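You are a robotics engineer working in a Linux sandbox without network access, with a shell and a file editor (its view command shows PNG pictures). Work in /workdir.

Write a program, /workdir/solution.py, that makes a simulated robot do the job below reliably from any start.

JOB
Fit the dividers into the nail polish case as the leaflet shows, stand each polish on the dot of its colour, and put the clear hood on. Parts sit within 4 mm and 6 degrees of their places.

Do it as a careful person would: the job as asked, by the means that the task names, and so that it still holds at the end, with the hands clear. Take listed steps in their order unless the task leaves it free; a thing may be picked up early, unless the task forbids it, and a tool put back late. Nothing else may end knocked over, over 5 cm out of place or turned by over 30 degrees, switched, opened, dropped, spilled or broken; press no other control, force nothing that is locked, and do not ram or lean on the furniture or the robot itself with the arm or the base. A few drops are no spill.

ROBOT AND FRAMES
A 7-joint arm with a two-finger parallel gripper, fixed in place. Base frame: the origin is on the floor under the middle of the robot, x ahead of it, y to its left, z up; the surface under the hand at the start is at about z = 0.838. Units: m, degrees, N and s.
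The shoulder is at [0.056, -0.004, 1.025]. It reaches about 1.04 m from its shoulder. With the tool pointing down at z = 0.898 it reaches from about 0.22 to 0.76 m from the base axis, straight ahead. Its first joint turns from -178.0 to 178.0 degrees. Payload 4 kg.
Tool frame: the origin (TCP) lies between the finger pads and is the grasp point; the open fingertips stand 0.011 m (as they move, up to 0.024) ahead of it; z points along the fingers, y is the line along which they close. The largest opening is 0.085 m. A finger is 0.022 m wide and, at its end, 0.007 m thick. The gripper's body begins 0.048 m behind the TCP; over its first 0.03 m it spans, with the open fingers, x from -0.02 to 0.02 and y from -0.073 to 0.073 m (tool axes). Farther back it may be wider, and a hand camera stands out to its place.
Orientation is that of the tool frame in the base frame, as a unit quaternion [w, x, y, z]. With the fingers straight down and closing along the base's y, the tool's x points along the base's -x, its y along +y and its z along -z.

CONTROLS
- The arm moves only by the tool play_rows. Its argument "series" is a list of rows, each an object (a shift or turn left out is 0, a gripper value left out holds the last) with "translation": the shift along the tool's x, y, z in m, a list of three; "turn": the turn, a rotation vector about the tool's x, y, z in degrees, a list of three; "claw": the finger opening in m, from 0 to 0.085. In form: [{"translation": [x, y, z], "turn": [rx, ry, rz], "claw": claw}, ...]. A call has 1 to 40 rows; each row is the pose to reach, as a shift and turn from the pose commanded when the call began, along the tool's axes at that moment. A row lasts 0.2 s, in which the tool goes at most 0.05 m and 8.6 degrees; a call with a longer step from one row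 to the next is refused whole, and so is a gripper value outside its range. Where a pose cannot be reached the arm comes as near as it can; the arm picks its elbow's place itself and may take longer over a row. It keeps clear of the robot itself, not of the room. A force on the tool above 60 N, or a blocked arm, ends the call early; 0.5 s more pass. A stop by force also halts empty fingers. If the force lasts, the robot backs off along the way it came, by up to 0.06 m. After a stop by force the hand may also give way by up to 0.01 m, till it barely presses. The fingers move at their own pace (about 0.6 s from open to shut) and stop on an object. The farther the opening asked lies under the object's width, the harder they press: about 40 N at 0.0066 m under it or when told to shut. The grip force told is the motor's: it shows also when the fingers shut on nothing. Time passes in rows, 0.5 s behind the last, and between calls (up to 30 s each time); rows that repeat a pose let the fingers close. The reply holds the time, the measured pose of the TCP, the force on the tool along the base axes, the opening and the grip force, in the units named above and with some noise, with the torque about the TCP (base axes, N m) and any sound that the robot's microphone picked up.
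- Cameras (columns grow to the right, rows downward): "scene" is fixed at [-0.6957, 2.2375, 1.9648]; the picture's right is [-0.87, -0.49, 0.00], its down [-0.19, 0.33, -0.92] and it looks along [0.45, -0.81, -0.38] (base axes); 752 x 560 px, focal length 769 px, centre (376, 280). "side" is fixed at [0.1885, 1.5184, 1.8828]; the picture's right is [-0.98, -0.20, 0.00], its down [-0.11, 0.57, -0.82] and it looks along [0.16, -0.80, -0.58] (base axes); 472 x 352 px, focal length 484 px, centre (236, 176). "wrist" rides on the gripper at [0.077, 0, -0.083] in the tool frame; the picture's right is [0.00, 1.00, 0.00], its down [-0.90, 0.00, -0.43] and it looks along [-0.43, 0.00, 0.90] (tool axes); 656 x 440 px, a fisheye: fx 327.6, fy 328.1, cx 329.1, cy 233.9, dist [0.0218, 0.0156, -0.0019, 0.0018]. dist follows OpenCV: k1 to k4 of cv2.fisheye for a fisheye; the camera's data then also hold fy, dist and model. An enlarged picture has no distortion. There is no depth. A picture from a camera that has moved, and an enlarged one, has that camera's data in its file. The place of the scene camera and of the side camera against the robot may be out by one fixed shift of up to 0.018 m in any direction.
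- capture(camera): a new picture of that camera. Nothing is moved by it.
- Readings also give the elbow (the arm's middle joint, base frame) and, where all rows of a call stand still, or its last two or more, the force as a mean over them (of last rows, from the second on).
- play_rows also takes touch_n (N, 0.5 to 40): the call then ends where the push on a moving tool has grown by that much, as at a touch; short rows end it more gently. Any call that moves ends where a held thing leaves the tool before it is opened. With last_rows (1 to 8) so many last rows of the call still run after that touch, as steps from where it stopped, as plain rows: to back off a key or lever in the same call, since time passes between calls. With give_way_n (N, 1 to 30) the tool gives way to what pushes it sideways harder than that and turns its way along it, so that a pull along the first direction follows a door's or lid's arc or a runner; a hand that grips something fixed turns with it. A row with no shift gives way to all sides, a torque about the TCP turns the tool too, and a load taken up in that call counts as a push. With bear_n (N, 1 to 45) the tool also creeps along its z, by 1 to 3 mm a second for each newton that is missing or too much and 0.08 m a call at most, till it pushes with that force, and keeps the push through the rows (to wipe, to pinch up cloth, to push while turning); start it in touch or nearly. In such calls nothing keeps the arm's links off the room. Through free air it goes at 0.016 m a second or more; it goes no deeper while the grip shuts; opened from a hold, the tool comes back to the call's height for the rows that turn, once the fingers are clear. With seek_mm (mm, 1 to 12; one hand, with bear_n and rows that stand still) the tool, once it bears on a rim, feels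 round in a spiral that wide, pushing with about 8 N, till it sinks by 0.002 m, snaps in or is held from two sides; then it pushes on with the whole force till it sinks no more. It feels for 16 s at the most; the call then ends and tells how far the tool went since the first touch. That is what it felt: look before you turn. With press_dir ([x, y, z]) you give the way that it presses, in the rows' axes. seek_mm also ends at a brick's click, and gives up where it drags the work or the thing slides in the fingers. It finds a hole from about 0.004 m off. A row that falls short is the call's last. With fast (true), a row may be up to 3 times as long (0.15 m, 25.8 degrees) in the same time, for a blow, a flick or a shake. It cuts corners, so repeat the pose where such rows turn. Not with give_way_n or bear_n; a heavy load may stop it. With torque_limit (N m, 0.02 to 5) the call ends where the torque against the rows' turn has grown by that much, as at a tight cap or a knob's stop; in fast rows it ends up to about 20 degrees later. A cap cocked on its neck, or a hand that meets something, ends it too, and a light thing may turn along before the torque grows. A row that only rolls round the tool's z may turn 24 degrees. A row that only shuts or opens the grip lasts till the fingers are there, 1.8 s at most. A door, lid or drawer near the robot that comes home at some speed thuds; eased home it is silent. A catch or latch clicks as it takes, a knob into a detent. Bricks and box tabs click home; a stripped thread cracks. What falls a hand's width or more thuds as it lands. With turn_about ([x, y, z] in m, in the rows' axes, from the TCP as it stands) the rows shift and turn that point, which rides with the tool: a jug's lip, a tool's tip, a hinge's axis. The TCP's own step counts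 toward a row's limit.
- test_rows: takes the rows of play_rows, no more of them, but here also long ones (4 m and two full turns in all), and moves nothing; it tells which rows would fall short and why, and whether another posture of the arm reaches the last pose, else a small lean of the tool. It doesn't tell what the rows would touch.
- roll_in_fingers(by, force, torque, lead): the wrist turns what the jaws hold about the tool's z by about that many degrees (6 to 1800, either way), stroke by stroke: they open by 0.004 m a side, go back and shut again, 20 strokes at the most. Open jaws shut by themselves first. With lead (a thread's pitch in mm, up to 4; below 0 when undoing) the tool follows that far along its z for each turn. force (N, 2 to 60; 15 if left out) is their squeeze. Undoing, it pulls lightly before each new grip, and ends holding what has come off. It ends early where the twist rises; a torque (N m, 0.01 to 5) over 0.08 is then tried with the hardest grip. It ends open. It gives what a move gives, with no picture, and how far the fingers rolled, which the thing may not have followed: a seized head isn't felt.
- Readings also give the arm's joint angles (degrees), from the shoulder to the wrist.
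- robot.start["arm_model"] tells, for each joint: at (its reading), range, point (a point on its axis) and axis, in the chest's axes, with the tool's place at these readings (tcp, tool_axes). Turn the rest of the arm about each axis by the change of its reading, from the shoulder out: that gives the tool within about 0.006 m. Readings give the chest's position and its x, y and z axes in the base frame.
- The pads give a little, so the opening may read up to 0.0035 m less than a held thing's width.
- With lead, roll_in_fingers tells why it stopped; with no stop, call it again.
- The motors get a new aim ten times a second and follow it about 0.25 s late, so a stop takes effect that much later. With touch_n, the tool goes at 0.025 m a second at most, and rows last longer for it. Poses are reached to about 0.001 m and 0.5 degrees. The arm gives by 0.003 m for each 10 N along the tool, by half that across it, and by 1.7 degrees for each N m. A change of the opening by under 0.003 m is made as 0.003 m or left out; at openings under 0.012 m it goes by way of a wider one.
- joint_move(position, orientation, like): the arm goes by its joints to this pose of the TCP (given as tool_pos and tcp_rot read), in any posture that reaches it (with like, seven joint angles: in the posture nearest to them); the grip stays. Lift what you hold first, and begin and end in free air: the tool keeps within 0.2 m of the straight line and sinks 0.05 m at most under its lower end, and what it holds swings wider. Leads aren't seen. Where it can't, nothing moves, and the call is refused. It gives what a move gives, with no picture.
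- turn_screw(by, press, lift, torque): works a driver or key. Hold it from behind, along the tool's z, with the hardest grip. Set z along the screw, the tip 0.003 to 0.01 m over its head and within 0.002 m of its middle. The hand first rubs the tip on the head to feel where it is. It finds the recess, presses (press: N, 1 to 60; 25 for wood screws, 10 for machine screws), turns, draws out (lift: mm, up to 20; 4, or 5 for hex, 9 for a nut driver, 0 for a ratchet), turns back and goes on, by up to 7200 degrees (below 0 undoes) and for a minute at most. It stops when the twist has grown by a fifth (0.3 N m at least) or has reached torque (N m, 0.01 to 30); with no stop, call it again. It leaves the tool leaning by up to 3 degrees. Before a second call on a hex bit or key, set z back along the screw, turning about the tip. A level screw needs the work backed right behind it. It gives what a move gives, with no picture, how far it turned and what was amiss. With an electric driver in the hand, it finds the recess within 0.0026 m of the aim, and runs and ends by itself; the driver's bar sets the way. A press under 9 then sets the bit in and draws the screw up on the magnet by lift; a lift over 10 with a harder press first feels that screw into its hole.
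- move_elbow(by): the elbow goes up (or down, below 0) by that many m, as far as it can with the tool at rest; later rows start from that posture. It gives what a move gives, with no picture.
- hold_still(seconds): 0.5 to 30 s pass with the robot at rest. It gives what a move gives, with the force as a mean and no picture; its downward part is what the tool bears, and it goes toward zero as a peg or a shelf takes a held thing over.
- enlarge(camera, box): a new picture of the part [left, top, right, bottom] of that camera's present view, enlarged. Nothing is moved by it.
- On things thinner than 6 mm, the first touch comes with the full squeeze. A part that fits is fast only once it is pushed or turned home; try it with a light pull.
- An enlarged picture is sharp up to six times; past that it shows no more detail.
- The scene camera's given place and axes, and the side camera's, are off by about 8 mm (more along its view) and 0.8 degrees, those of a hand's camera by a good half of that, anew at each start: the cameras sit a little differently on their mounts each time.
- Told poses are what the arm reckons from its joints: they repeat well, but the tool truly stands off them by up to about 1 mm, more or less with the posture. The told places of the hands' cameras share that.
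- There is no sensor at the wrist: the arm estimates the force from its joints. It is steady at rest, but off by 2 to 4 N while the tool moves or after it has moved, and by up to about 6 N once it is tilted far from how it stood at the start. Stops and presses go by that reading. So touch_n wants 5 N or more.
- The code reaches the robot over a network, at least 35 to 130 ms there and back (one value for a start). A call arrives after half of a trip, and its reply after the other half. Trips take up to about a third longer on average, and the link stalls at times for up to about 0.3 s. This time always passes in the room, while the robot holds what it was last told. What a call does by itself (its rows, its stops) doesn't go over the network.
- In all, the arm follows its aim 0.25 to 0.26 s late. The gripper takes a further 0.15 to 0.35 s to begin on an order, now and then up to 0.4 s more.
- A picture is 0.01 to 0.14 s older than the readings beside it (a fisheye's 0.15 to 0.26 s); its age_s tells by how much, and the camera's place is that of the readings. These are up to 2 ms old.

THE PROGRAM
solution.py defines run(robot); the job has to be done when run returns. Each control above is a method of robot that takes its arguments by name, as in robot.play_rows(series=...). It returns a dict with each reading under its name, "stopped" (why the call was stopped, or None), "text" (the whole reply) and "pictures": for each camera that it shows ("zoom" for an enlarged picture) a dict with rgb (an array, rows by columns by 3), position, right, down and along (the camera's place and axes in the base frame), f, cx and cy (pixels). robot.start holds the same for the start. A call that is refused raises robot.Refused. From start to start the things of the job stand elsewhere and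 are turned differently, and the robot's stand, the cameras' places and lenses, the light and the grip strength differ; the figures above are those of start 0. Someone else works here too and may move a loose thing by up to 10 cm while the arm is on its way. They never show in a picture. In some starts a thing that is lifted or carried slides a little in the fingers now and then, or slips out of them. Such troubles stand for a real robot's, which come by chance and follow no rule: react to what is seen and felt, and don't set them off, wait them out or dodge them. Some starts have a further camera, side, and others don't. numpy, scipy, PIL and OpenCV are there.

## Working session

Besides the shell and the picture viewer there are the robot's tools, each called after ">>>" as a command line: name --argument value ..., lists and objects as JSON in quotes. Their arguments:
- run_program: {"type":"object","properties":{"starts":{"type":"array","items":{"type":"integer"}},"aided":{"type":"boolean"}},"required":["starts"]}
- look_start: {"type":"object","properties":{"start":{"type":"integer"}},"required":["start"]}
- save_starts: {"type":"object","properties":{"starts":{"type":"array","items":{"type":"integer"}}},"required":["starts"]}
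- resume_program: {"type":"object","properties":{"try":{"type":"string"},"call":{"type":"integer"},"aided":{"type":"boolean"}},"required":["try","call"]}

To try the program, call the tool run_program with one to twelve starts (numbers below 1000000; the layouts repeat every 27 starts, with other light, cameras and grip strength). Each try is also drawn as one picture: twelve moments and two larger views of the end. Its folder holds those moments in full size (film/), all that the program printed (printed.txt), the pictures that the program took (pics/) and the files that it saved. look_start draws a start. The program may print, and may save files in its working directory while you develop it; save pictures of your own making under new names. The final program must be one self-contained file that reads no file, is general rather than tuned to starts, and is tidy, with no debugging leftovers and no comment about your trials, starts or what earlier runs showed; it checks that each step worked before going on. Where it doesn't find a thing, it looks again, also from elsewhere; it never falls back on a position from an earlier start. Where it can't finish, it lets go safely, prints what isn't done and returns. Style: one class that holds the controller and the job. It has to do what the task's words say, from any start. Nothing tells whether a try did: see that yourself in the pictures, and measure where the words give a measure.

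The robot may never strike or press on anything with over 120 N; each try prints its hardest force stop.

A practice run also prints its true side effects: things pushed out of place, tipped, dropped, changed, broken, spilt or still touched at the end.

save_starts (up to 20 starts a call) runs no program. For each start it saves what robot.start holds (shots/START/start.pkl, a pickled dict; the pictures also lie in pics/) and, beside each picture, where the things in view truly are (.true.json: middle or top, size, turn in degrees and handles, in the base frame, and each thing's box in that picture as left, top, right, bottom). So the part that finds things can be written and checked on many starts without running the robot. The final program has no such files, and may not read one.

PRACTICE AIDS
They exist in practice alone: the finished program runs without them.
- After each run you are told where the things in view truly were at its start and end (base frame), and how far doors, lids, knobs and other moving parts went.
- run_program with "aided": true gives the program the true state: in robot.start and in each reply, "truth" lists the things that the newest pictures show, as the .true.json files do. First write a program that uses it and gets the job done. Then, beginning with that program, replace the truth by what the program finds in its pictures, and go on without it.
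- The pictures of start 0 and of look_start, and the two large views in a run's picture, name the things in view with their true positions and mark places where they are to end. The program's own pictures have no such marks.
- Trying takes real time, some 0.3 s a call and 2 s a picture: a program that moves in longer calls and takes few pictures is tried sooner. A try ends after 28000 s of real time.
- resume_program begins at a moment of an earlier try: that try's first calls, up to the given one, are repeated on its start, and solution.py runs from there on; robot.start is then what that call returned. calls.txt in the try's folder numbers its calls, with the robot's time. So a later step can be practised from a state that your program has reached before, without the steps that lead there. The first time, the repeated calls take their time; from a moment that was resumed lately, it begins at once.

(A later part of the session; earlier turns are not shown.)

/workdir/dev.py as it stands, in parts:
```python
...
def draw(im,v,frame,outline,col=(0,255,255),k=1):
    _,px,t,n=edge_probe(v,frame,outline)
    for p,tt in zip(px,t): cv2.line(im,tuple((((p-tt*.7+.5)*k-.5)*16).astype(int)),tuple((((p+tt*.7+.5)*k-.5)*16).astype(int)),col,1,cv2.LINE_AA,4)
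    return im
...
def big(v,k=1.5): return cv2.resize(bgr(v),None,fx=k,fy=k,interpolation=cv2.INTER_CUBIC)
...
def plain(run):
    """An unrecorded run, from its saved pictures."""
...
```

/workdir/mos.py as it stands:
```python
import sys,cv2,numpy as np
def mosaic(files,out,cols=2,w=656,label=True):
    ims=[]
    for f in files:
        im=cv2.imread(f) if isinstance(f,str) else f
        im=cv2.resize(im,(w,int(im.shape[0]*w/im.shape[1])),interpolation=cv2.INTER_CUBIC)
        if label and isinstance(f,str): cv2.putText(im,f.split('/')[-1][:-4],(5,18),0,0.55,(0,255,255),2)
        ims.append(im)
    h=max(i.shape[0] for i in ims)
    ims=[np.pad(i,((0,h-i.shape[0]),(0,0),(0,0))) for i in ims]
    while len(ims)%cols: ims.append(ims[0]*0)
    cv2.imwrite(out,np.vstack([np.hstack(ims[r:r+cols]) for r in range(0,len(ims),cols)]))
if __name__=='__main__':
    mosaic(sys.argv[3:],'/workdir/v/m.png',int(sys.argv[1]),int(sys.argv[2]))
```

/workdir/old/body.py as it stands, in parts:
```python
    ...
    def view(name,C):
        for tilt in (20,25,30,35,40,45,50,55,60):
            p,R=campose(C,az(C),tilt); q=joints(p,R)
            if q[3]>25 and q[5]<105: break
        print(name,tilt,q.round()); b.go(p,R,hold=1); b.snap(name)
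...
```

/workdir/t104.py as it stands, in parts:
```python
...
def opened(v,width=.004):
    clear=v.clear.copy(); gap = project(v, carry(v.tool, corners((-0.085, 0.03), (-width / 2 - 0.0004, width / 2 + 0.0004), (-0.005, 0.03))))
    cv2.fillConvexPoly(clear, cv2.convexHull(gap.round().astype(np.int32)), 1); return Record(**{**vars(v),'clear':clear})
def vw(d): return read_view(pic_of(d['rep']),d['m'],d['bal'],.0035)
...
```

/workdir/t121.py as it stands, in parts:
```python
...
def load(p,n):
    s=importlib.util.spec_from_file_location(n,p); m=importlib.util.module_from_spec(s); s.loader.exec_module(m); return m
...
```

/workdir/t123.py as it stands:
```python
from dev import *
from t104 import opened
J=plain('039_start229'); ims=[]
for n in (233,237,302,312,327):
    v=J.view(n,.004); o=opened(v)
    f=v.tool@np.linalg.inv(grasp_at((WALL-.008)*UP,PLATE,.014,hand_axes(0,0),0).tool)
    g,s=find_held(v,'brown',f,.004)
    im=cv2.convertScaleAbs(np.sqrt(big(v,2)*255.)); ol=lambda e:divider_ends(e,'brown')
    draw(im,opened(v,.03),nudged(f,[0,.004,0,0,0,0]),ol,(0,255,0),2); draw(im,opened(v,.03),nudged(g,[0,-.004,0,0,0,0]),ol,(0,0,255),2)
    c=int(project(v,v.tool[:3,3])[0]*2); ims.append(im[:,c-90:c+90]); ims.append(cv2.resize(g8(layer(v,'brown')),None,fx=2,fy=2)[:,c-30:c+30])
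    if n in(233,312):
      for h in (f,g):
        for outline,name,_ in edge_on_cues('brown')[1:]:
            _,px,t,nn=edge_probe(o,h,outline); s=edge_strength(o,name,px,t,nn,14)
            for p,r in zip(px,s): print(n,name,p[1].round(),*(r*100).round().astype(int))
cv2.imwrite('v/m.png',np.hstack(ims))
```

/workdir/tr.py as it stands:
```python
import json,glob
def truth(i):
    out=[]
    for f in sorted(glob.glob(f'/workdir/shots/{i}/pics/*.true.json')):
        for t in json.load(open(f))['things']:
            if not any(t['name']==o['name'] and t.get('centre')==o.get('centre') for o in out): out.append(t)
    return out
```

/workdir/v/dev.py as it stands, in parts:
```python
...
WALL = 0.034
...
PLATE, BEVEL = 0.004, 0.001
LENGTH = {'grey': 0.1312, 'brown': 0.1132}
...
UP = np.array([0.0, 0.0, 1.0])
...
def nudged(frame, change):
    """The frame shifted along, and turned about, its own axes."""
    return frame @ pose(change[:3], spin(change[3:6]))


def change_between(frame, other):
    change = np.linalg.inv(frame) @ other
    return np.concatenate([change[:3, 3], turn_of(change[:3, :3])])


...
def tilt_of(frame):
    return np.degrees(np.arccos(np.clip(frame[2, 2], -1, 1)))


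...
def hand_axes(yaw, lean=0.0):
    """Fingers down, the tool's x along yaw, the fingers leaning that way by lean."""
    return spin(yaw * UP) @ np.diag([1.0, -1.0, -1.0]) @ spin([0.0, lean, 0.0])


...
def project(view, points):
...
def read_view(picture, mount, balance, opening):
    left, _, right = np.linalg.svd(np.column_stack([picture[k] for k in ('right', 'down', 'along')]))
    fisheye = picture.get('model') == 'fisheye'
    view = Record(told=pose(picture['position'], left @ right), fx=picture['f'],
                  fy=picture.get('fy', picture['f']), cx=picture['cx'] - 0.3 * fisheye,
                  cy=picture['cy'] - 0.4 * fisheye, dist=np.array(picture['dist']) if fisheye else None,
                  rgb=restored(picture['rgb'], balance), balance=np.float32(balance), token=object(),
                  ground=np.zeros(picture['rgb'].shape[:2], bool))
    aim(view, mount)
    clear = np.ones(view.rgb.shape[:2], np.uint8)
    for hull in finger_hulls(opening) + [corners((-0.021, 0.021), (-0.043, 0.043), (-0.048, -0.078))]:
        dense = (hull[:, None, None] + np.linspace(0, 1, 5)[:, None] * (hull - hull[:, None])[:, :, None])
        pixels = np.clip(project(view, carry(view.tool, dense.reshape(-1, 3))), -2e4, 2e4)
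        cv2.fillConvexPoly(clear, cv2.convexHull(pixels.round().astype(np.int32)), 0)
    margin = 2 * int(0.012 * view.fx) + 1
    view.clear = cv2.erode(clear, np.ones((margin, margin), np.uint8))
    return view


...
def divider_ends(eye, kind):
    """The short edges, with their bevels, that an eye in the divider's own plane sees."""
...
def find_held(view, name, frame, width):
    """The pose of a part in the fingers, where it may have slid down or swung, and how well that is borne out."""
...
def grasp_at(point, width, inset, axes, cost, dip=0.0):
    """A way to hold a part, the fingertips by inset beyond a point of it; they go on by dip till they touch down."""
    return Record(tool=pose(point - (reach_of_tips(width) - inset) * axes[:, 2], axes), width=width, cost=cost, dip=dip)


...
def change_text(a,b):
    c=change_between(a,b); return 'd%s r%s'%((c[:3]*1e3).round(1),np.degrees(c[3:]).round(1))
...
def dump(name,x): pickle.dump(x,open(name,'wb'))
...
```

```bash
cd /workdir && cat src/f_robot.py | sed -n 360,700p; cat dev.py; cat t104.py | head -30
```

```text
    def find_case_again(self, least=0.35, frame=None):
        """The case as it is seen from where the hand is now, if it is about where it was, or at the given pose."""
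        frame = self.things['case'] if frame is None else frame
        view = hidden(self.uncovered(self.zoom(carry(frame, bounds('case')))),
                      {name: frame @ seat for name, seat in self.seated.items() if name != 'hood'})
        fitted, support = fit([view], frame, cues_of('case'), [1.5, 1.5, 0.01, 0.01, 0.01, 1])
        note('case again', support, change_text(frame, fitted), fitted)  #D
        if support < least or np.linalg.norm(fitted[:3, 3] - frame[:3, 3]) > 0.0035:
            return None
        if self.hand_is_upright():
            self.set_case(fitted)
        return fitted

    def search_case(self):
        """Find the case anew from high above, and from both sides, as a held part hides what lies straight ahead."""
        place, views = self.things['case'][:3, 3], []
        for side in (0.12, -0.12, 0.0, 0.2, -0.2):
            if self.rise_over(place - 0.1 * self.row[:3, 1] + side * self.row[:3, 0]):
                views.append(self.uncovered(self.look()))
                score, frame = find_case(views, place, 0.16, self.seated)[0] if len(views) > 1 else (0.0, None)
                note('search case', score, frame)  #D
                if score > 0.25 and self.find_case_again(0.33, frame) is not None:
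                    return
        raise RuntimeError('the case is not in sight')

    def review(self):
        """Look at the bottles in the case, or before those at the dividers, from two sides,
        and strike those that are not in their places off the list."""
        views, place = [], self.things['case'][:3, 3]
        for side in (-0.07, 0.07):
            tool = eye_pose(level(place - 0.04 * self.row[:3, 1] + side * self.row[:3, 0], 1.17), 0, 20)
            self.travel(tool, OPEN)
            views.append(self.zoom(carry(self.things['case'], bounds('hood', 0.005))))
        if self.find_case_again(0.5) is None:
            self.search_case()
        for name in [name for name in self.seated if name in DOTS] or list(self.seated):
            frame = self.measure([hidden(view, self.in_front(view, name)) for view in views], name)
            self.check_seat(name, self.things['case'], frame)
            if name not in (*self.seated, *DOTS):
                self.seek(name, carry(self.things[name], MIDDLE))

    def in_front(self, view, name):
        """The case's other bottles that stand nearer to the camera."""
        distances = {other: np.linalg.norm(self.things[other][:3, 3] - view.place)
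                     for other in self.seated if other in DOTS}
        return {other: self.things[other] for other, distance in distances.items() if distance < distances[name]}

    def find_in_hand(self):
        held = self.held
        frame = self.tool @ held.frame
        fitted, score = find_held(self.zoom(carry(frame, bounds(held.name, 0.012))), held.name, frame, held.width)
        note('in hand', held.name, score, change_text(self.tool, fitted @ np.linalg.inv(frame) @ self.tool), fitted)  #D
        if score < 0.25:
            raise RuntimeError(f'the {held.name} part is not in the fingers as it should be')
        held.frame = np.linalg.inv(self.tool) @ fitted

    # -------------------------------------------------------------- handling

    def note_bump(self):
        """Remember that the fingertips met something here."""
        for side in (-1, 1):
            tip = [0, side * (self.opening / 2 + 0.004), reach_of_tips(self.opening), 0, 0, 0]
            self.room.fixed[f'bump {len(self.room.fixed)}'] = nudged(self.tool, tip)
        note('BUMP', self.tool)  #D

    def shove(self, name):
        """Slide a fallen divider to where the fingers can get at it."""
        plan = plan_shove(self.room, self.things, name)
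        if plan is None:
            raise RuntimeError(f'the fingers cannot get at the {name} part')
        note('SHOVE', name, plan.start, plan.shift.round(3), plan.ease)  #D
        self.travel(shifted(plan.start, 0.09 * UP), 0.0)
        self.glide(shifted(plan.start, 0.05 * UP), 0.01)
        if self.play(straight(self.aimed, shifted(plan.start, -0.001 * UP), 0.005), touch_n=7):
            self.note_bump()
        elif self.play(straight(self.aimed, shifted(self.aimed, plan.shift), 0.005), touch_n=10):
            self.note_bump()
        spot = carry(self.things[name], MIDDLE) + level(self.tool[:3, 3] - plan.start[:3, 3], 0.0)
        self.glide(shifted(self.aimed, -0.004 * unit(plan.shift)))
        self.glide(shifted(self.aimed, 0.09 * UP), 0.01)
        self.seek(name, spot)

    def pick(self, plan):
        """Take a part and lift it; tells whether the plan still held when the part was seen from close by."""
        name, width, hold, rise = plan.name, plan.grasp.width, plan.pick @ plan.grasp.tool, plan.rise
        self.travel(shifted(self.things[name] @ hold, rise), width + 0.04)
        view = self.zoom(carry(self.things[name], bounds(name, 0.012)))
        frame = self.measure([view], name)
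        if frame is None:
            self.seek(name, carry(self.things[name], MIDDLE))
            return False
        if width == PLATE and not has_fallen(name, frame):
            frame, _ = fit([view], frame, edge_on_cues(kind_of(name))[:2], [2.5, 0.3, 0.05, 0.2, 0.05, 0.2])
        self.things[name], target = frame, frame @ hold
        ease = ease_of(self.room, self.things, name, frame, target[None], rise[None], width)[0]
        if ease < min(0.45, plan.ease - 0.1):
            return False
        self.way_out = shifted(target, rise)
        self.glide(shifted(target, 0.8 * rise), 0.01, width + SPARE)
        if self.play(straight(self.aimed, nudged(target, [0, 0, plan.grasp.dip, 0, 0, 0]), 0.005), touch_n=8):
            if change_between(self.tool, target)[2] > 0.0015:
                self.note_bump()
                self.glide(self.way_out, 0.01)
                self.way_out = None
                return False
        self.set_fingers(width - 0.008)
        if not max(width - 0.005, 0.002) < self.opening < width + 0.003:
            self.set_fingers(width + SPARE)
            raise RuntimeError(f'the fingers missed the {name} part')
        miss = nudged(np.eye(4), change_between(self.tool, target) * [1, 0, 1, 0, 1, 0])
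        self.held = Record(name=name, width=width, origin=frame, frame=miss @ np.linalg.inv(plan.grasp.tool))
        del self.things[name]
        self.glide(shifted(self.aimed, 0.015 * unit(rise) + 0.005 * UP), 0.005)
        self.glide(self.way_out, 0.015)
        self.way_out = None
        return True

    def holding_over(self, goal, height):
        return shifted(goal, height * UP) @ np.linalg.inv(self.held.frame)

    def looking_at(self, goal):
        """Where the hand waits over a goal; with a divider a little back, for its end to show on the dark floor."""
        tool = self.holding_over(goal, rise_of(self.held.name))
        return shifted(tool, -0.016 * level(tool[:3, 0], 0.0) * (self.held.width == PLATE))

    def best_turn(self, goal):
        """The goal, turned so that the hand has the most room there with the part as it is held; or None."""
        grasp = Record(tool=np.linalg.inv(self.held.frame), width=self.held.width)
        options = best_turns(self.room, self.things, self.held.name, shifted(goal, 0.002 * UP), [grasp])
        return options[0].turn if options else None

    def lower(self, goal):
        """Lower the held part toward the goal till it touches; gives how high over it it stopped."""
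        self.play(straight(self.aimed, self.holding_over(goal, -0.007), 0.002), touch_n=7)
        height = (self.tool @ self.held.frame)[2, 3] - goal[2, 3]
        note('lowered', height)  #D
        return height

    def let_go(self, frame):
        name, width = self.held.name, self.held.width
        self.things[name], self.held = frame, None
        self.set_fingers(width + SPARE)
        self.glide(shifted(self.aimed, 0.03 * UP), 0.01)
        self.glide(shifted(self.aimed, (rise_of(name) - 0.03) * UP), 0.02, width + (SPARE if name in DOTS else 0.04))

    def put_aside(self, goals):
        """Set the held part down on the counter, at the first of the goals where the hand has room."""
        name = self.held.name
        for goal in goals:
            turn = self.best_turn(goal)
            if turn is None or not self.try_travel(self.holding_over(goal @ turn, rise_of(name))):
                continue
            self.find_in_hand()
            self.glide(self.holding_over(goal @ turn, 0.8 * rise_of(name)), 0.01)
            self.glide(self.holding_over(goal @ turn, 0.015), 0.005, touch_n=8)
            if self.lower(goal @ turn) < (0.016 if name in DOTS else 0.008):
                self.let_go(goal)
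                return self.find_again(name)
            self.glide(self.holding_over(goal @ turn, rise_of(name)), 0.01)
        raise RuntimeError(f'there is no place for the {name} part')

    def line_up(self, in_doubt):
        """Bring the held part over its seat, by fresh pictures of the case and of the part; gives the seat's pose.
        A hand that leans far sees little of the case, so that any doubt is then settled from above."""
        name, searched = self.held.name, False
        for _ in range(5):
            turn = self.best_turn(self.things['case'] @ seat_of(name))
            if turn is None:
                break
            self.travel(self.looking_at(self.things['case'] @ seat_of(name) @ turn))
            self.find_in_hand()
            if self.hand_is_upright():
                sure = self.find_case_again(0.35 if searched else 0.5) is not None
            else:
                sure = searched or not in_doubt and self.find_case_again(0.4) is not None
            if not sure:
                self.search_case()
                searched = True
                continue
            goal = self.things['case'] @ seat_of(name) @ turn
            miss = change_between(self.aimed, self.looking_at(goal))
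            if np.linalg.norm(miss[:3]) < 0.004 and np.linalg.norm(miss[3:]) < np.radians(3):
                return goal
        raise RuntimeError(f'the {name} part cannot be brought over its place')

    def put_in(self):
        name, blocked = self.held.name, 0
        for _ in FEELERS:
            x, y, turn = FEELERS[blocked]
            goal = nudged(self.line_up(blocked > 0), [x / 1000, y / 1000, 0, 0, 0, np.radians(turn)])
            self.glide(self.holding_over(goal, 0.93 * rise_of(name)), 0.01)
            self.play(straight(self.aimed, self.holding_over(goal, WALL + 0.006), 0.005), touch_n=8)
            height = self.lower(goal)
            if -0.0055 < height < 0.012:
                break
            blocked += height > 0
            self.held.frame = np.linalg.inv(self.tool) @ shifted(self.tool @ self.held.frame, max(-height, 0.0) * UP)
            self.glide(self.holding_over(goal, rise_of(name)), 0.01)
        else:
            raise RuntimeError(f'the {name} part does not go in')
        self.let_go(self.things['case'] @ seat_of(name))
        self.seated[name] = seat_of(name)
        if kind_of(name) in LENGTH:
            return self.review()
        case = self.find_case_again()
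        if case is None:
            self.search_case()
            case = self.things['case']
        self.check_seat(name, case, self.find_again(name))

    def check_seat(self, name, case, frame):
        """Strike a part off the list if it is not seen close enough to its place in the case."""
        miss = 1.0 if frame is None else np.linalg.norm(change_between(case @ seat_of(name), frame)[:3])
        note('SEAT', name, miss * 1e3)  #D
        if miss > 0.003:
            del self.seated[name]
            self.things[name] = self.things[name] if frame is None else frame

    def next_move(self, name):
        """The plan that seats a part, or that first moves it, or a part in its way, to a better place.
        Of two like dividers, either may go in first."""
        seats = {other: self.things['case'] @ seat_of(other) for other in STEPS if kind_of(other) == kind_of(name)}
        plan = plan_way(self.room, self.things, name, seats[name])
        middle, fallen = self.things[name][:3, 3] + 0.015 * UP, has_fallen(name, self.things[name])
        distances = {other: distance_to(other, frame, middle) for other, frame in self.things.items()
                     if other not in (name, 'case', *self.seated) and not has_fallen(other, frame)}
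        for other in sorted(distances, key=distances.get):
            if ease_in(plan) > (TIGHT if fallen and other not in seats else 0.7) or distances[other] > 0.1:
                continue
            rest = {key: frame for key, frame in self.things.items() if key != other}
            if ease_in(plan_way(self.room, rest, name, seats[name])) > ease_in(plan) + 0.25:
                aside = plan_way(self.room, self.things, other, seats.get(other))
                plan = aside if ease_in(aside) > ease_in(plan) + 0.1 else plan
        if plan:
            plan.seats = plan.goal is seats.get(plan.name)
            note('PLAN', plan.name, 'seat' if plan.seats else plan.goal, plan_text(plan, self.things), plan.rise.round(3))  #D
        return plan

    def do_step(self, name):
        for _ in range(10):
            if name not in self.things:
                raise RuntimeError(f'the {name} part is not in sight')
            if name in self.seated:
                return
            plan = self.next_move(name)
            if plan is None and has_fallen(name, self.things[name]):
                self.shove(name)
            elif plan is None:
                raise RuntimeError(f'the hand has no room to take the {name} part')
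            elif self.pick(plan):
                self.put_in() if plan.seats else self.put_aside([plan.goal])
        raise RuntimeError(f'the {name} part could not be fitted')

    def uncover_case(self):
        """Take off a hood that lies on the case without closing it, and look afresh."""
        for _ in range(4):
            plan = plan_way(self.room, self.things, 'hood', None)
            if plan is None:
                break
            note('UNCOVER', plan.goal, plan_text(plan, self.things))  #D
            if self.pick(plan):
                self.put_aside([plan.goal])
                return self.survey()
        raise RuntimeError('the hand has no room to take the hood off')

    def back_off(self):
        """After trouble: draw the hand out, and set down what the fingers still hold."""
        above = shifted(self.aimed, np.clip(1.07 - self.aimed[2, 3], 0.0, 0.1) * UP)
        self.play(straight(self.aimed, above if self.way_out is None else self.way_out, 0.01))
        self.way_out = None
        if self.held:
            name = self.held.name
            goals = resting_places(self.room, {**self.things, name: self.held.origin}, name)
            self.put_aside([self.held.origin] + [goal for goal, _ in goals])

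    def give_up(self):
        """Leave the hand empty and clear. A part that finds no place is set down on whatever is under it."""
        with suppress(Exception):
            self.back_off()
        if self.held:
            with suppress(Exception):
                below = shifted(self.aimed, (COUNTER - self.aimed[2, 3]) * UP)
                self.play(straight(self.aimed, below, 0.004), touch_n=6)
                self.let_go(self.tool @ self.held.frame)

    def assemble(self):
        if self.row is None:
            self.find_work()
        self.survey()
        if len(self.seated) == len(STEPS) - 1:
            self.count_if_seated('hood')
        if 'hood' in self.seated:
            return
        if self.case_is_covered():
            self.uncover_case()
        for name in STEPS[:-1]:
            self.do_step(name)
        self.review()
        for name in STEPS:
            self.do_step(name)

    def work(self):
        """Do the job; after trouble, look afresh and go on, as long as that leads anywhere."""
        setbacks = Counter()
        while setbacks[len(self.seated)] < 5:
            try:
                if setbacks:
                    self.back_off()
                self.assemble()
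                print('The case is assembled.')
                return
            except Exception as trouble:
                print(f'Trouble: {trouble}')
                note('TROUBLE', trouble, '' if type(trouble) is RuntimeError else __import__('traceback').format_exc())  #D
                self.look()  #D
                setbacks[len(self.seated)] += 1
        self.give_up()
        print('Not done:', ', '.join(name for name in STEPS if name not in self.seated) or 'the last check')


def run(robot):
    Fitter(robot).work()
import pickle,glob,os,sys,time
import numpy as np, cv2
src=''.join(open(f).read() for f in sorted(glob.glob('/workdir/src/*.py')))
open('/workdir/sol.py','w').write(src)
sys.path.insert(0,'/workdir')
from sol import *
import sol
def oldview(f,mount=np.zeros(6),bal=np.ones(3)/170):
    d=pickle.load(open(f,'rb')); v=read_view(d['pic'],mount,bal,d['w']); v.truth=d['truth']; return v
def bgr(v): return np.clip((v.rgb*v.balance)[:,:,::-1]*170,0,255).astype(np.uint8).copy()
def draw(im,v,frame,outline,col=(0,255,255),k=1):
    _,px,t,n=edge_probe(v,frame,outline)
    for p,tt in zip(px,t): cv2.line(im,tuple((((p-tt*.7+.5)*k-.5)*16).astype(int)),tuple((((p+tt*.7+.5)*k-.5)*16).astype(int)),col,1,cv2.LINE_AA,4)
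    return im
from mos import mosaic
def show(ims,cols=3,w=656): mosaic(ims,'/workdir/v/m.png',cols,w)
def g8(a,lo=0,hi=1): return cv2.cvtColor((np.clip((a-lo)/(hi-lo),0,1)*255).astype(np.uint8),cv2.COLOR_GRAY2BGR)
def lv(f,mount=None):
    d=pickle.load(open(f,'rb')); v=read_view(d['pic'],d['mount'] if mount is None else mount,d['bal'],d['w']); v.truth=d['truth']; v.d=d; return v
def fmt(f): return '%s yaw %.2f tilt %s'%((f[:3,3]*1e3).round(2),np.degrees(azimuth(f[:3,0])),np.degrees(np.cross(UP,f[:3,2])[:2]).round(2))
def big(v,k=1.5): return cv2.resize(bgr(v),None,fx=k,fy=k,interpolation=cv2.INTER_CUBIC)
def tframe(t,z=None): return flat_pose(*t['centre'][:2],t['foot_top_z'][0] if z is None else z,np.radians(t['yaw']))
def tget(v,name): return [t for t in v.truth if t['name']==name]
def records(run):
    out=[]
    for p in sorted(glob.glob(f'/workdir/runs/{run}/rec*.pk')):
      with open(p,'rb') as f:
        while True:
            try: out.append(pickle.load(f))
            except EOFError: break
    return out
def pic_of(rep):
    p=dict(list(rep['pictures'].values())[0]); p['rgb']=cv2.imdecode(p['rgb'],1); return p
def views_of(run,mount=np.zeros(6),bal=np.ones(3)/170,lo=1,hi=9999):
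    V={}; w=.085
    for n,(name,kw,rep) in enumerate(records(run)):
        w=rep.get('grip_width',w)
        if name in('capture','enlarge') and lo<=n<=hi: V[n]=read_view(pic_of(rep),mount,bal,w)
    return V
from tr import truth
LAY=list(range(27))
def data(i):
    run=[r for r in ('013','012','011','010') if os.path.exists(f'/workdir/runs/{r}_start{i}/cal.pk') and (r,i)!=('013',6)][0]+f'_start{i}'
    m,bal,case,row,n=pickle.load(open(f'/workdir/runs/{run}/cal.pk','rb'))
    V=list(views_of(run,m,bal,lo=n).values())
    T={}
    for t in truth(i): T.setdefault(t['name'],[]).append(t)
    return Record(case=case,row=row,S=[v for v in V if v.dist is not None],Z=[v for v in V if v.dist is None],T=T,run=run,m=m,bal=bal)
def axis_err(f,t):
    c=f[:3,3]+.036*f[:3,2]; return '%s tilt %.0f/%d'%(((c-t['centre'])*1e3).round(1),tilt_of(f),t['tilt'])
def roomim(room,things,k=3):
    solid=room.gaps<0; h=np.where(solid.any(0),room.heights[len(room.heights)-1-np.argmax(solid[::-1],0)],COUNTER)
    im=cv2.applyColorMap((ramp(h,COUNTER,1.16)*255).astype(np.uint8),cv2.COLORMAP_TURBO)
    im[room.board&~solid.any(0)]=(80,140,180); im[room.counter&~room.board&~solid.any(0)]=(90,90,90)
    im=cv2.resize(im,None,fx=k,fy=k,interpolation=cv2.INTER_NEAREST)
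    for n,f in things.items():
        p=grid_index(room.grid,carry(f,bounds(n)))*k+k/2
        cv2.polylines(im,[cv2.convexHull(p.astype(np.int32))],True,(255,255,255),1)
    return im[::-1]
np.set_printoptions(suppress=True,linewidth=200)
def job(run):
    room,th,row,m,bal,n=pickle.load(open(f'/workdir/runs/{run}/room.pk','rb'))
    R=records(run); W=[]; w=.085
    for _,_,rep in R: w=rep.get('grip_width',w); W.append(w)
    return Record(room=room,th=th,row=row,m=m,bal=bal,n=n,R=R,view=lambda k:read_view(pic_of(R[k][2]),m,bal,W[k]))
def state(run,n): return Record(**pickle.load(open(f'/workdir/v/state_{run}_{n}.pk','rb')))
exec(open('/workdir/rec.py').read().split('class Rec')[0].replace('def fmt','def fmt2'))
import json
def plain(run):
    """An unrecorded run, from its saved pictures."""
    P={int(os.path.basename(p).split('_')[0]):p for p in glob.glob(f'/workdir/runs/{run}/pics/*_[zw]*.json')}
    def pic(n):
        d=json.load(open(P[n])); d['rgb']=cv2.imread(P[n][:-4]+'png')[:,:,::-1].copy(); return d
    f=f'/workdir/v/plain_{run}.pk'
    if not os.path.exists(f):
        Z=sorted(n for n in P if 'zoom' in P[n]); first=Z[0]; nxt=min(n for n in P if n>first and 'wrist' in P[n]); ov=pic(max(n for n in P if n<first))
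        bal=1/np.median(ov['rgb'][ov['rgb'].min(-1)>90],0); v=read_view(ov,np.zeros(6),bal,.085)
        case=find_case([v],level(v.place,0)+.1*unit(level(v.place-SHOULDER,0)),.15)[0][1]
        V=[read_view(pic(n),np.zeros(6),bal,.085) for n in Z if n<nxt]; m,case=calibrate(V,case,np.zeros(6))
        if bal.min()<1/235: bal=balance_by_floor(V,case)
        pickle.dump((m,bal,case),open(f,'wb'))
    m,bal,case=pickle.load(open(f,'rb'))
    return Record(m=m,bal=bal,case=case,P=P,pic=pic,view=lambda n,w=.085:read_view(pic(n),m,bal,w))
from dev import *
D=pickle.load(open('v/inhand.pk','rb'))
def opened(v,width=.004):
    clear=v.clear.copy(); gap = project(v, carry(v.tool, corners((-0.085, 0.03), (-width / 2 - 0.0004, width / 2 + 0.0004), (-0.005, 0.03))))
    cv2.fillConvexPoly(clear, cv2.convexHull(gap.round().astype(np.int32)), 1); return Record(**{**vars(v),'clear':clear})
def vw(d): return read_view(pic_of(d['rep']),d['m'],d['bal'],.0035)
if __name__=='__main__':
  ims=[]
  for d in D:
    if (d['run'][-3:],d['k']) in [('196',184),('196',221),('194',217),('192',147),('192',416),('192',440),('182',224),('190',295),('192',618)]:
        v=vw(d); f=d['f']; g=shifted(f,d['t']['centre']-carry(f,MIDDLE)); im=cv2.convertScaleAbs(np.sqrt(big(v,2)*255.))
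        ol=lambda e:divider_ends(e,d['kind'])
        draw(im,opened(v,.03),nudged(f,[0,.005,0,0,0,0]),ol,(0,0,255),2); draw(im,opened(v,.03),nudged(g,[0,-.005,0,0,0,0]),ol,(0,255,0),2)
        c=int(project(v,v.tool[:3,3])[0]*2); im=im[:,c-90:c+90].copy(); cv2.putText(im,d['run'][-3:]+' %d'%d['k'],(5,30),0,.9,(0,0,255),2); ims.append(im)
  cv2.imwrite('v/m.png',np.hstack(ims))
```

```bash
cd /workdir && export OMP_NUM_THREADS=1 && python3 t123.py && head -5 runs/039_start229/calls.txt && sed -n 228,240p runs/039_start229/calls.txt | cut -c1-200; ls runs/039_start229; ls runs | wc -l; df -h . | tail -1
```

```text
233 edges 73.0 2 2 2 9 20 35 36 22 8 1 2 3 5 7 10 13 14 10 5 2 1 2 2 2 1 1 1 2 1
233 edges 110.0 3 3 7 17 15 5 2 2 2 1 1 1 1 2 1 1 0 1 1 1 1 2 2 2 2 2 2 2 2
233 edges 574.0 0 1 2 1 0 0 0 1 1 1 0 1 2 5 10 16 13 7 3 0 1 1 1 1 1 1 1 0 1
233 edges 118.0 9 30 36 15 3 3 3 3 3 4 10 16 11 4 2 2 1 1 1 1 2 2 1 0 0 1 1 1 1
233 brown 574.0 0 0 0 0 0 0 0 0 0 0 0 0 0 0 0 0 0 0 0 0 0 0 0 0 0 1 0 0 0
233 edges 81.0 2 1 1 1 1 1 1 1 1 2 1 5 14 27 36 29 15 4 1 2 4 6 9 12 14 12 7 3 1
233 edges 76.0 1 1 1 1 2 4 11 22 31 28 16 6 1 2 4 6 9 11 14 12 8 3 2 1 3 3 2 0 1
233 edges 634.0 1 1 0 1 1 1 1 1 5 24 59 94 98 57 18 7 1 1 4 4 4 5 4 4 8 5 6 12 9
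233 edges 82.0 2 2 1 2 2 2 1 1 1 2 2 4 13 24 31 26 14 5 1 2 4 7 9 12 14 12 7 3 2
233 brown 634.0 0 0 0 0 0 0 0 0 0 0 0 0 0 11 46 28 0 0 10 8 5 1 0 0 0 5 6 4 0
312 edges 50.0 2 2 2 1 1 1 2 2 3 2 2 1 1 0 2 2 4 7 36 112 116 51 25 6 9 7 5 7 3
312 edges 89.0 1 1 1 1 1 2 3 4 15 22 12 0 3 2 1 1 2 3 6 6 3 1 1 1 1 1 1 2 2
312 edges 572.0 1 0 0 1 0 1 0 1 0 0 0 0 1 1 1 1 1 0 1 1 2 1 1 1 0 0 1 1 1
312 edges 97.0 2 1 0 1 1 1 1 1 1 1 1 1 1 2 3 4 16 22 11 1 3 2 1 1 2 3 6 6 3
312 brown 572.0 0 0 0 0 0 0 0 0 0 0 0 0 0 0 0 0 0 0 0 0 0 0 0 0 0 0 0 0 0
312 edges 44.0 1 1 2 2 2 1 1 1 1 2 3 6 22 81 115 73 33 11 6 7 4 6 4 4 8 11 11 16 13
312 edges 45.0 2 1 2 3 4 5 5 6 4 2 2 3 11 48 95 79 35 17 6 7 6 4 5 6 7 9 17 33 32
312 edges 631.0 0 0 1 1 0 0 0 1 1 1 5 23 55 86 96 72 32 16 9 5 3 2 2 3 4 5 3 3 6
312 edges 52.0 4 4 3 3 3 3 2 2 2 3 4 5 5 6 5 3 2 2 4 16 60 94 66 30 13 6 7 5 4
312 brown 631.0 0 0 0 0 0 0 0 0 0 0 0 0 0 0 0 0 26 35 6 0 0 0 0 0 0 0 0 0 0
1 4.8 s play_rows
2 6.0 s play_rows
3 11.1 s play_rows
4 13.3 s play_rows
5 13.5 s capture
228 446.0 s capture
229 448.5 s play_rows
230 448.6 s capture
231 451.1 s play_rows
232 451.3 s capture
233 453.7 s play_rows
234 453.9 s capture
235 456.3 s play_rows
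236 456.5 s capture
237 463.5 s play_rows
238 463.6 s capture
239 466.5 s play_rows
240 466.6 s capture
calls.txt
film
film.png
pics
printed.txt
solution.py
188
/dev/vda        252G   14G   68G  18% /
```

View /workdir/v/m.png

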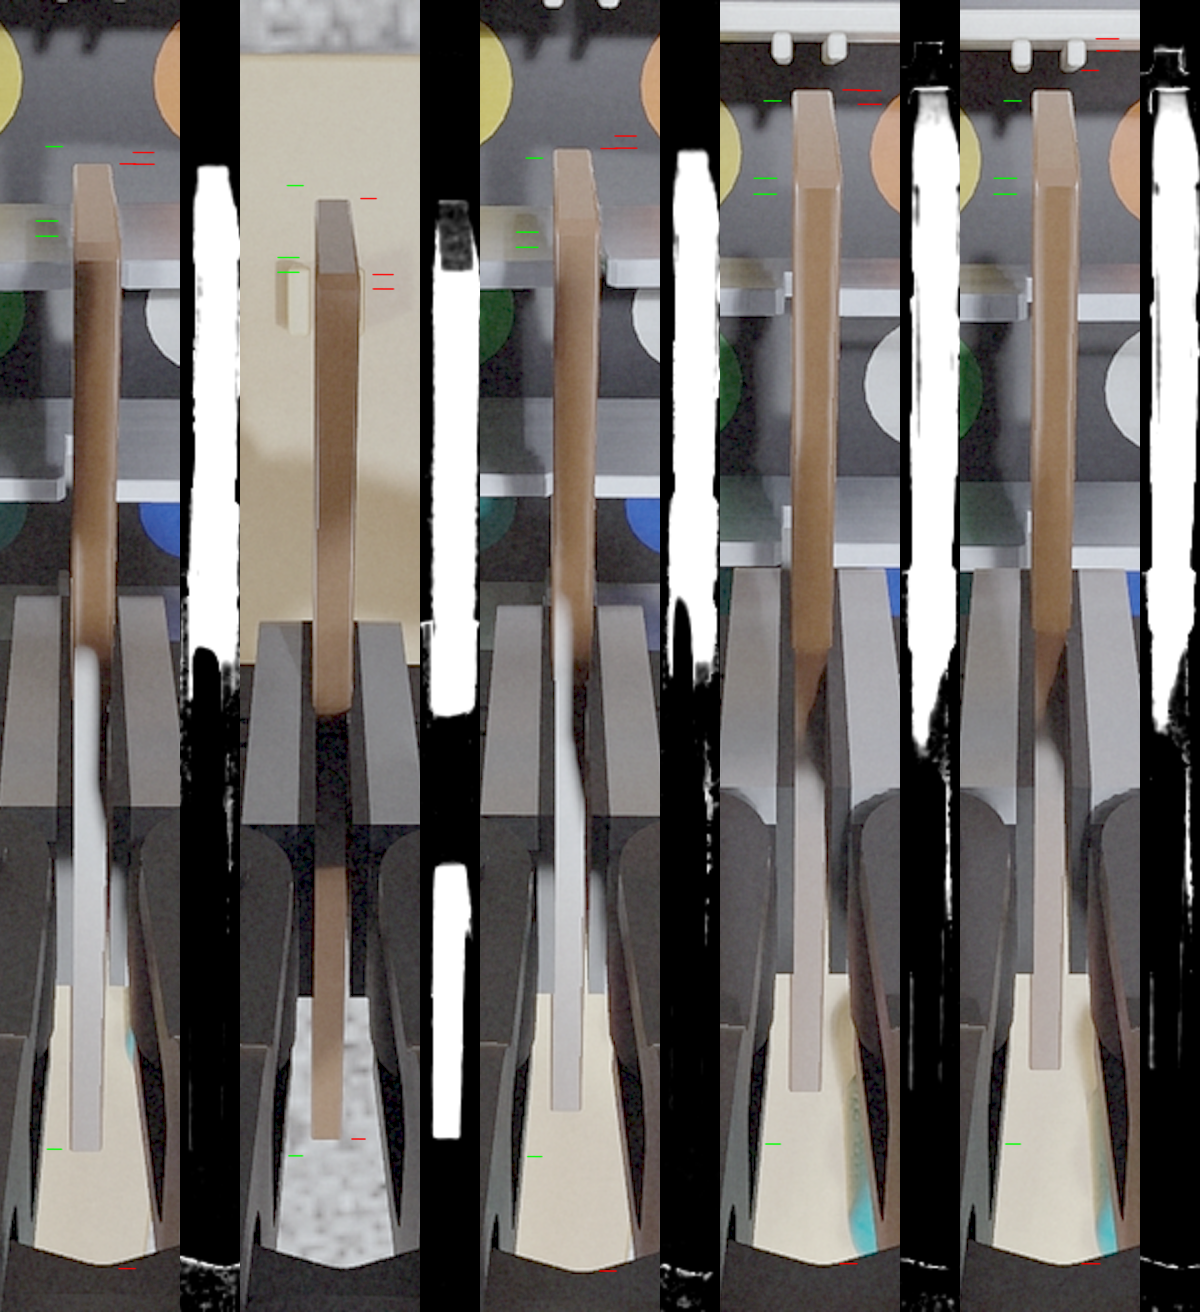

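```bash
cd /workdir && grep -l "inhand2.pk" *.py; cat $(grep -l "inhand2.pk','wb'" *.py); ls -d runs/03[4-9]*; ls runs/038_start218
```

```text
t114.py
t115.py
# dataset of in-hand divider views
from dev import *
import re
def parse(l):
    m=re.search(r'\[\s*([-\d.]+)\s+([-\d.]+)\s+([-\d.]+)\s*\] yaw (\S+) tilt \[\s*([-\d.]+)\s+([-\d.]+)\s*\]\s*$',l); v=list(map(float,m.groups()))
    return pose(np.array(v[:3])/1e3,spin(np.radians([v[4],v[5],0]))@spin(np.radians(v[3])*UP))
D=[]
for run in sorted(os.path.basename(p) for p in glob.glob('runs/037_*')):
    J=job(run)
    for l in open(f'runs/{run}/log.txt'):
        m=re.match(r'\[(\d+)\] in hand (grey|brown) \d (\S+)',l)
        if not m: continue
        k=int(m.group(1))
        if J.R[k-1][2].get('grip_width',0)>.01: continue
        f=parse(l); T=[t for t in J.R[k][2]['truth'] if m.group(2) in t['name']]
        if not T: continue
        t=min(T,key=lambda t:np.linalg.norm(carry(f,MIDDLE)-t['centre']))
        D.append(dict(run=run,k=k,kind=m.group(2),f=f,s=float(m.group(3)),t=t,rep={'pictures':J.R[k][2]['pictures']},m=J.m,bal=J.bal))
pickle.dump(D,open('v/inhand2.pk','wb'))
for d in D:
    e=(carry(d['f'],MIDDLE)-d['t']['centre'])@d['f'][:3,:3]*1e3
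    if abs(e[2])>2.5 or d['t']['tilt']>1 or tilt_of(d['f'])>1.5: print(d['run'],d['k'],d['kind'],d['s'],e.round(1),round(tilt_of(d['f']),1),d['t']['tilt'])
print(len(D))
runs/034_start111
runs/034_start182
runs/034_start190
runs/034_start191
runs/034_start192
runs/034_start193
runs/034_start194
runs/034_start195
runs/035_start111
runs/035_start182
runs/035_start196
runs/035_start197
runs/035_start198
runs/035_start199
runs/035_start200
runs/035_start201
runs/036_start202
runs/036_start203
runs/036_start204
runs/036_start205
runs/036_start206
runs/036_start207
runs/036_start208
runs/036_start209
runs/037_start210
runs/037_start211
runs/037_start212
runs/037_start213
runs/037_start214
runs/037_start215
runs/037_start216
runs/037_start217
runs/038_start218
runs/038_start219
runs/038_start220
runs/038_start221
runs/038_start222
runs/038_start223
runs/038_start224
runs/038_start225
runs/039_start226
runs/039_start227
runs/039_start228
runs/039_start229
runs/039_start230
runs/039_start231
runs/039_start232
runs/039_start233
calls.txt
film
film.png
log.txt
pics
printed.txt
rec.pk
rec01.pk
rec02.pk
rec03.pk
room.pk
solution.py
```

```bash
cd /workdir && export OMP_NUM_THREADS=1 && sed -e "s/037_/038_/; s/inhand2/inhand3/" t114.py > t124.py && python3 t124.py; cat > t125.py <<'E'
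from dev import *
J=plain('039_start229')
for n in (225,227,229,231,233,235,237,302,305,312,319,327):
    if n in J.P: d=json.load(open(J.P[n])); print(n,round(d['f']),round(d['cx']),round(d['cy']))
for nm in ('inhand2','inhand3'):
    D=pickle.load(open(f'v/{nm}.pk','rb'))
    for kind in LENGTH:
        A=np.array([[p['f'],p['cx'],p['cy']] for d in D if d['kind']==kind for p in d['rep']['pictures'].values()]); print(nm,kind,len(A),np.percentile(A,[5,50,95],axis=0).round().tolist())
E
python3 t125.py
```

```text
038_start220 91 grey 0.898 [ 2.  -0.5  2.2] 1.8 1
038_start223 95 grey 0.8716 [ 0.2 -0.8  1.9] 2.1 0
038_start224 171 brown 0.7437 [0.3 0.3 1.7] 2.4 1
038_start224 174 brown 0.8476 [-0.8  0.3 -1.5] 2.0 3
37
225 840 320 357
233 589 314 228
237 570 312 242
302 587 315 233
305 613 313 211
312 613 310 211
319 617 310 208
327 613 310 211
inhand2 grey 19 [[445.0, 309.0, 261.0], [517.0, 335.0, 278.0], [538.0, 361.0, 327.0]]
inhand2 brown 51 [[525.0, 315.0, 230.0], [578.0, 362.0, 232.0], [590.0, 365.0, 270.0]]
inhand3 grey 16 [[515.0, 265.0, 254.0], [525.0, 321.0, 272.0], [552.0, 347.0, 278.0]]
inhand3 brown 21 [[558.0, 261.0, 229.0], [568.0, 330.0, 242.0], [589.0, 347.0, 248.0]]
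```

```bash
cd /workdir && export OMP_NUM_THREADS=1 && cat > t126.py <<'E'
# in-hand views of unrecorded runs
from dev import *
NOM=np.linalg.inv(grasp_at((WALL-.008)*UP,PLATE,.014,hand_axes(0,0),0).tool)
D=[]
for run in sorted(os.path.basename(p) for p in glob.glob('runs/03[69]_*')):
    J=plain(run)
    for n,p in sorted(J.P.items()):
        if 'zoom' not in p or n<60: continue
        d=json.load(open(p)); kind='brown' if 555<d['f']<620 and 205<d['cy']<250 else 'grey' if 505<d['f']<555 and 250<d['cy']<285 else None
        if kind is None or abs(d['cx']-328)>75 or d['position'][2]>1.08: continue
        v=J.view(n,.004); f=v.tool@NOM; g,s=find_held(v,kind,f,.004); c=change_between(f,g)
        if s<.5: continue
        pic=J.pic(n); pic['rgb']=cv2.imencode('.png',pic['rgb'])[1]
        D.append(dict(run=run,k=n,kind=kind,f=g,nom=f,s=s,t=None,rep={'pictures':{'zoom':pic}},m=J.m,bal=J.bal))
        if abs(c[4])>.03 or abs(c[0])>.0025 or abs(c[2])>.005: print(run,n,kind,round(s,2),change_text(f,g))
pickle.dump(D,open('v/inhand4.pk','wb')); print(len(D))
E
time python3 t126.py
```

```text
036_start205 136 grey 0.56 d[ -0.7  -0.1 -17.9] r[0.  9.5 0.1]
036_start205 144 grey 0.61 d[  6.7  -0.1 -12.3] r[  0.  -10.6   0. ]
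036_start205 251 brown 0.87 d[-7.3 -0.1 -4.4] r[ 0. 11.  0.]
036_start205 258 brown 0.88 d[-7.2 -0.  -4.4] r[ 0. 11.  0.]
036_start206 83 grey 0.85 d[-2.4 -0.1  1.9] r[-0.   8.3 -0.1]
036_start206 108 grey 0.89 d[-1.3 -0.2  2.4] r[-0.   8.6 -0. ]
036_start206 132 brown 0.8 d[ 2.4 -0.1  3.4] r[-0.   2.5 -0.2]
036_start206 175 brown 0.84 d[ 2.3 -0.  -0. ] r[-0.  -5.5  0. ]
036_start207 94 grey 0.84 d[-3.4 -0.1 -1.2] r[-0.   4.8 -0.2]
036_start207 336 grey 0.79 d[-3.  -0.1 -0.9] r[-0.   5.  -0.2]
036_start207 426 brown 0.83 d[ 2.5 -0.1  4.5] r[-0.   2.9 -0.2]
036_start207 465 brown 0.83 d[-1.  -0.  -4.1] r[-0.   7.  -0.1]
036_start208 86 grey 0.87 d[  0.2   0.1 -18. ] r[ 0.  -0.2 -0.1]
036_start208 90 grey 0.8 d[  0.3   0.1 -17.9] r[ 0.  -0.4 -0.1]
036_start209 150 grey 0.66 d[  3.9  -0.1 -17.2] r[ -0.  -10.1   0.2]
036_start209 191 grey 0.57 d[ -0.5  -0.  -13.1] r[-0.  -8.4  0.1]
036_start209 199 grey 0.64 d[ 4.6 -0.  -9.5] r[ -0.  -10.    0.1]Traceback (most recent call last):
  File "/workdir/t126.py", line 6, in <module>
    J=plain(run)
  File "/workdir/dev.py", line 79, in plain
    V=[read_view(pic(n),np.zeros(6),bal,.085) for n in Z if n<nxt]; m,case=calibrate(V,case,np.zeros(6))
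                                                                    ^^^^^^
TypeError: cannot unpack non-iterable NoneType object

real	0m32.616s
user	0m31.873s
sys	0m0.743s
```

```bash
cd /workdir && export OMP_NUM_THREADS=1 && sed -i "s/^    J=plain(run)/    if run[-3:]=='226': continue\n    J=plain(run)/" t126.py && python3 t126.py | grep -v ^036 && cat > t127.py <<'E'
from dev import *
from t104 import opened,vw
D=pickle.load(open('v/inhand4.pk','rb')); ims=[]
want=[tuple(a.split(':')) for a in sys.argv[1:]]
for d in D:
    if (d['run'][-3:],str(d['k'])) not in want: continue
    v=vw(d); im=cv2.convertScaleAbs(np.sqrt(big(v,1.6)*255.)); ol=lambda e:divider_ends(e,d['kind'])
    g,s=find_held(v,d['kind'],d['nom'],.004)
    draw(im,opened(v,.03),nudged(d['nom'],[0,.005,0,0,0,0]),ol,(0,255,0),1.6); draw(im,opened(v,.03),nudged(g,[0,-.005,0,0,0,0]),ol,(0,0,255),1.6)
    c=int(project(v,v.tool[:3,3])[0]*1.6); im=im[:,c-65:c+65].copy(); cv2.putText(im,d['run'][-3:]+' %d'%d['k'],(2,20),0,.7,(0,0,255),2); ims.append(im); print(d['run'],d['k'],round(tilt_of(v.tool),1),change_text(d['nom'],g))
cv2.imwrite('v/m.png',np.hstack(ims))
E
python3 t127.py 205:136 205:251 206:83 206:132 206:175 207:94 207:426 207:465 208:86 209:150
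```

```text
039_start228 96 grey 0.83 d[-2.9  0.3 -1.2] r[-0.   4.9  0. ]
039_start228 122 grey 0.87 d[-1.7  0.3 -0.2] r[-0.   5.   0.1]
039_start228 146 brown 0.89 d[-1.   0.3  0.1] r[-0.   4.5  0. ]
039_start228 187 brown 0.85 d[-0.6  0.2  7.5] r[-0.   4.6  0.1]
039_start228 191 brown 0.87 d[-1.   0.2  7.1] r[-0.  5.  0.]
039_start229 233 brown 0.71 d[-1.9 -0.1  6.1] r[-0. 13. -0.]
039_start229 302 brown 0.69 d[ 1.4 -0.1  8. ] r[-0.  11.9 -0. ]
039_start229 305 brown 0.81 d[1.4 0.  8.8] r[-0.  10.4 -0. ]
039_start229 312 brown 0.72 d[ 1.6 -0.   9. ] r[-0. 10. -0.]
039_start229 319 brown 0.78 d[ 1.4 -0.   8.1] r[-0.  11.9 -0. ]
039_start229 327 brown 0.8 d[ 3.6 -0.   8.8] r[-0.  13.5 -0. ]
039_start229 334 brown 0.82 d[1.5 0.  8.3] r[-0.  11.9 -0. ]
039_start229 338 brown 0.89 d[-0.  -0.1 -8.8] r[-0.  -1.9 -0. ]
039_start229 402 brown 0.69 d[ 1.4 -0.1  9.3] r[-0.  10.1 -0. ]
039_start229 406 brown 0.8 d[ 1.3 -0.   8.8] r[-0.  10.1 -0. ]
039_start229 413 brown 0.83 d[ 1.4 -0.   8.3] r[-0.  11.6 -0. ]
039_start229 420 brown 0.8 d[ 1.3 -0.   7.8] r[-0.  12.4 -0. ]
039_start229 487 brown 0.67 d[-0.6 -0.1  7.1] r[-0.  11.3 -0.1]
039_start230 187 grey 0.6 d[5.2 0.2 7. ] r[ 0.  -0.5 -0.1]
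039_start231 134 brown 0.79 d[-0.3 -0.1 -6.4] r[ 0.  0. -0.]
039_start233 143 grey 0.6 d[-7. -0.  9.] r[-0.   7.3  0. ]
039_start233 186 grey 0.7 d[-7.7  0.   9.2] r[-0.   7.6  0. ]
82
036_start205 136 180.0 d[ -0.7  -0.1 -17.9] r[0.  9.5 0.1]
036_start205 251 160.3 d[-7.3 -0.1 -4.4] r[ 0. 11.  0.]
036_start206 83 170.1 d[-2.4 -0.1  1.9] r[-0.   8.3 -0.1]
036_start206 132 169.9 d[ 2.4 -0.1  3.4] r[-0.   2.5 -0.2]
036_start206 175 174.6 d[ 2.3 -0.  -0. ] r[-0.  -5.5  0. ]
036_start207 94 175.1 d[-3.4 -0.1 -1.2] r[-0.   4.8 -0.2]
036_start207 426 170.3 d[ 2.5 -0.1  4.5] r[-0.   2.9 -0.2]
036_start207 465 165.2 d[-1.  -0.  -4.1] r[-0.   7.  -0.1]
036_start208 86 180.0 d[  0.2   0.1 -18. ] r[ 0.  -0.2 -0.1]
036_start209 150 180.0 d[  3.9  -0.1 -17.2] r[ -0.  -10.1   0.2]
```

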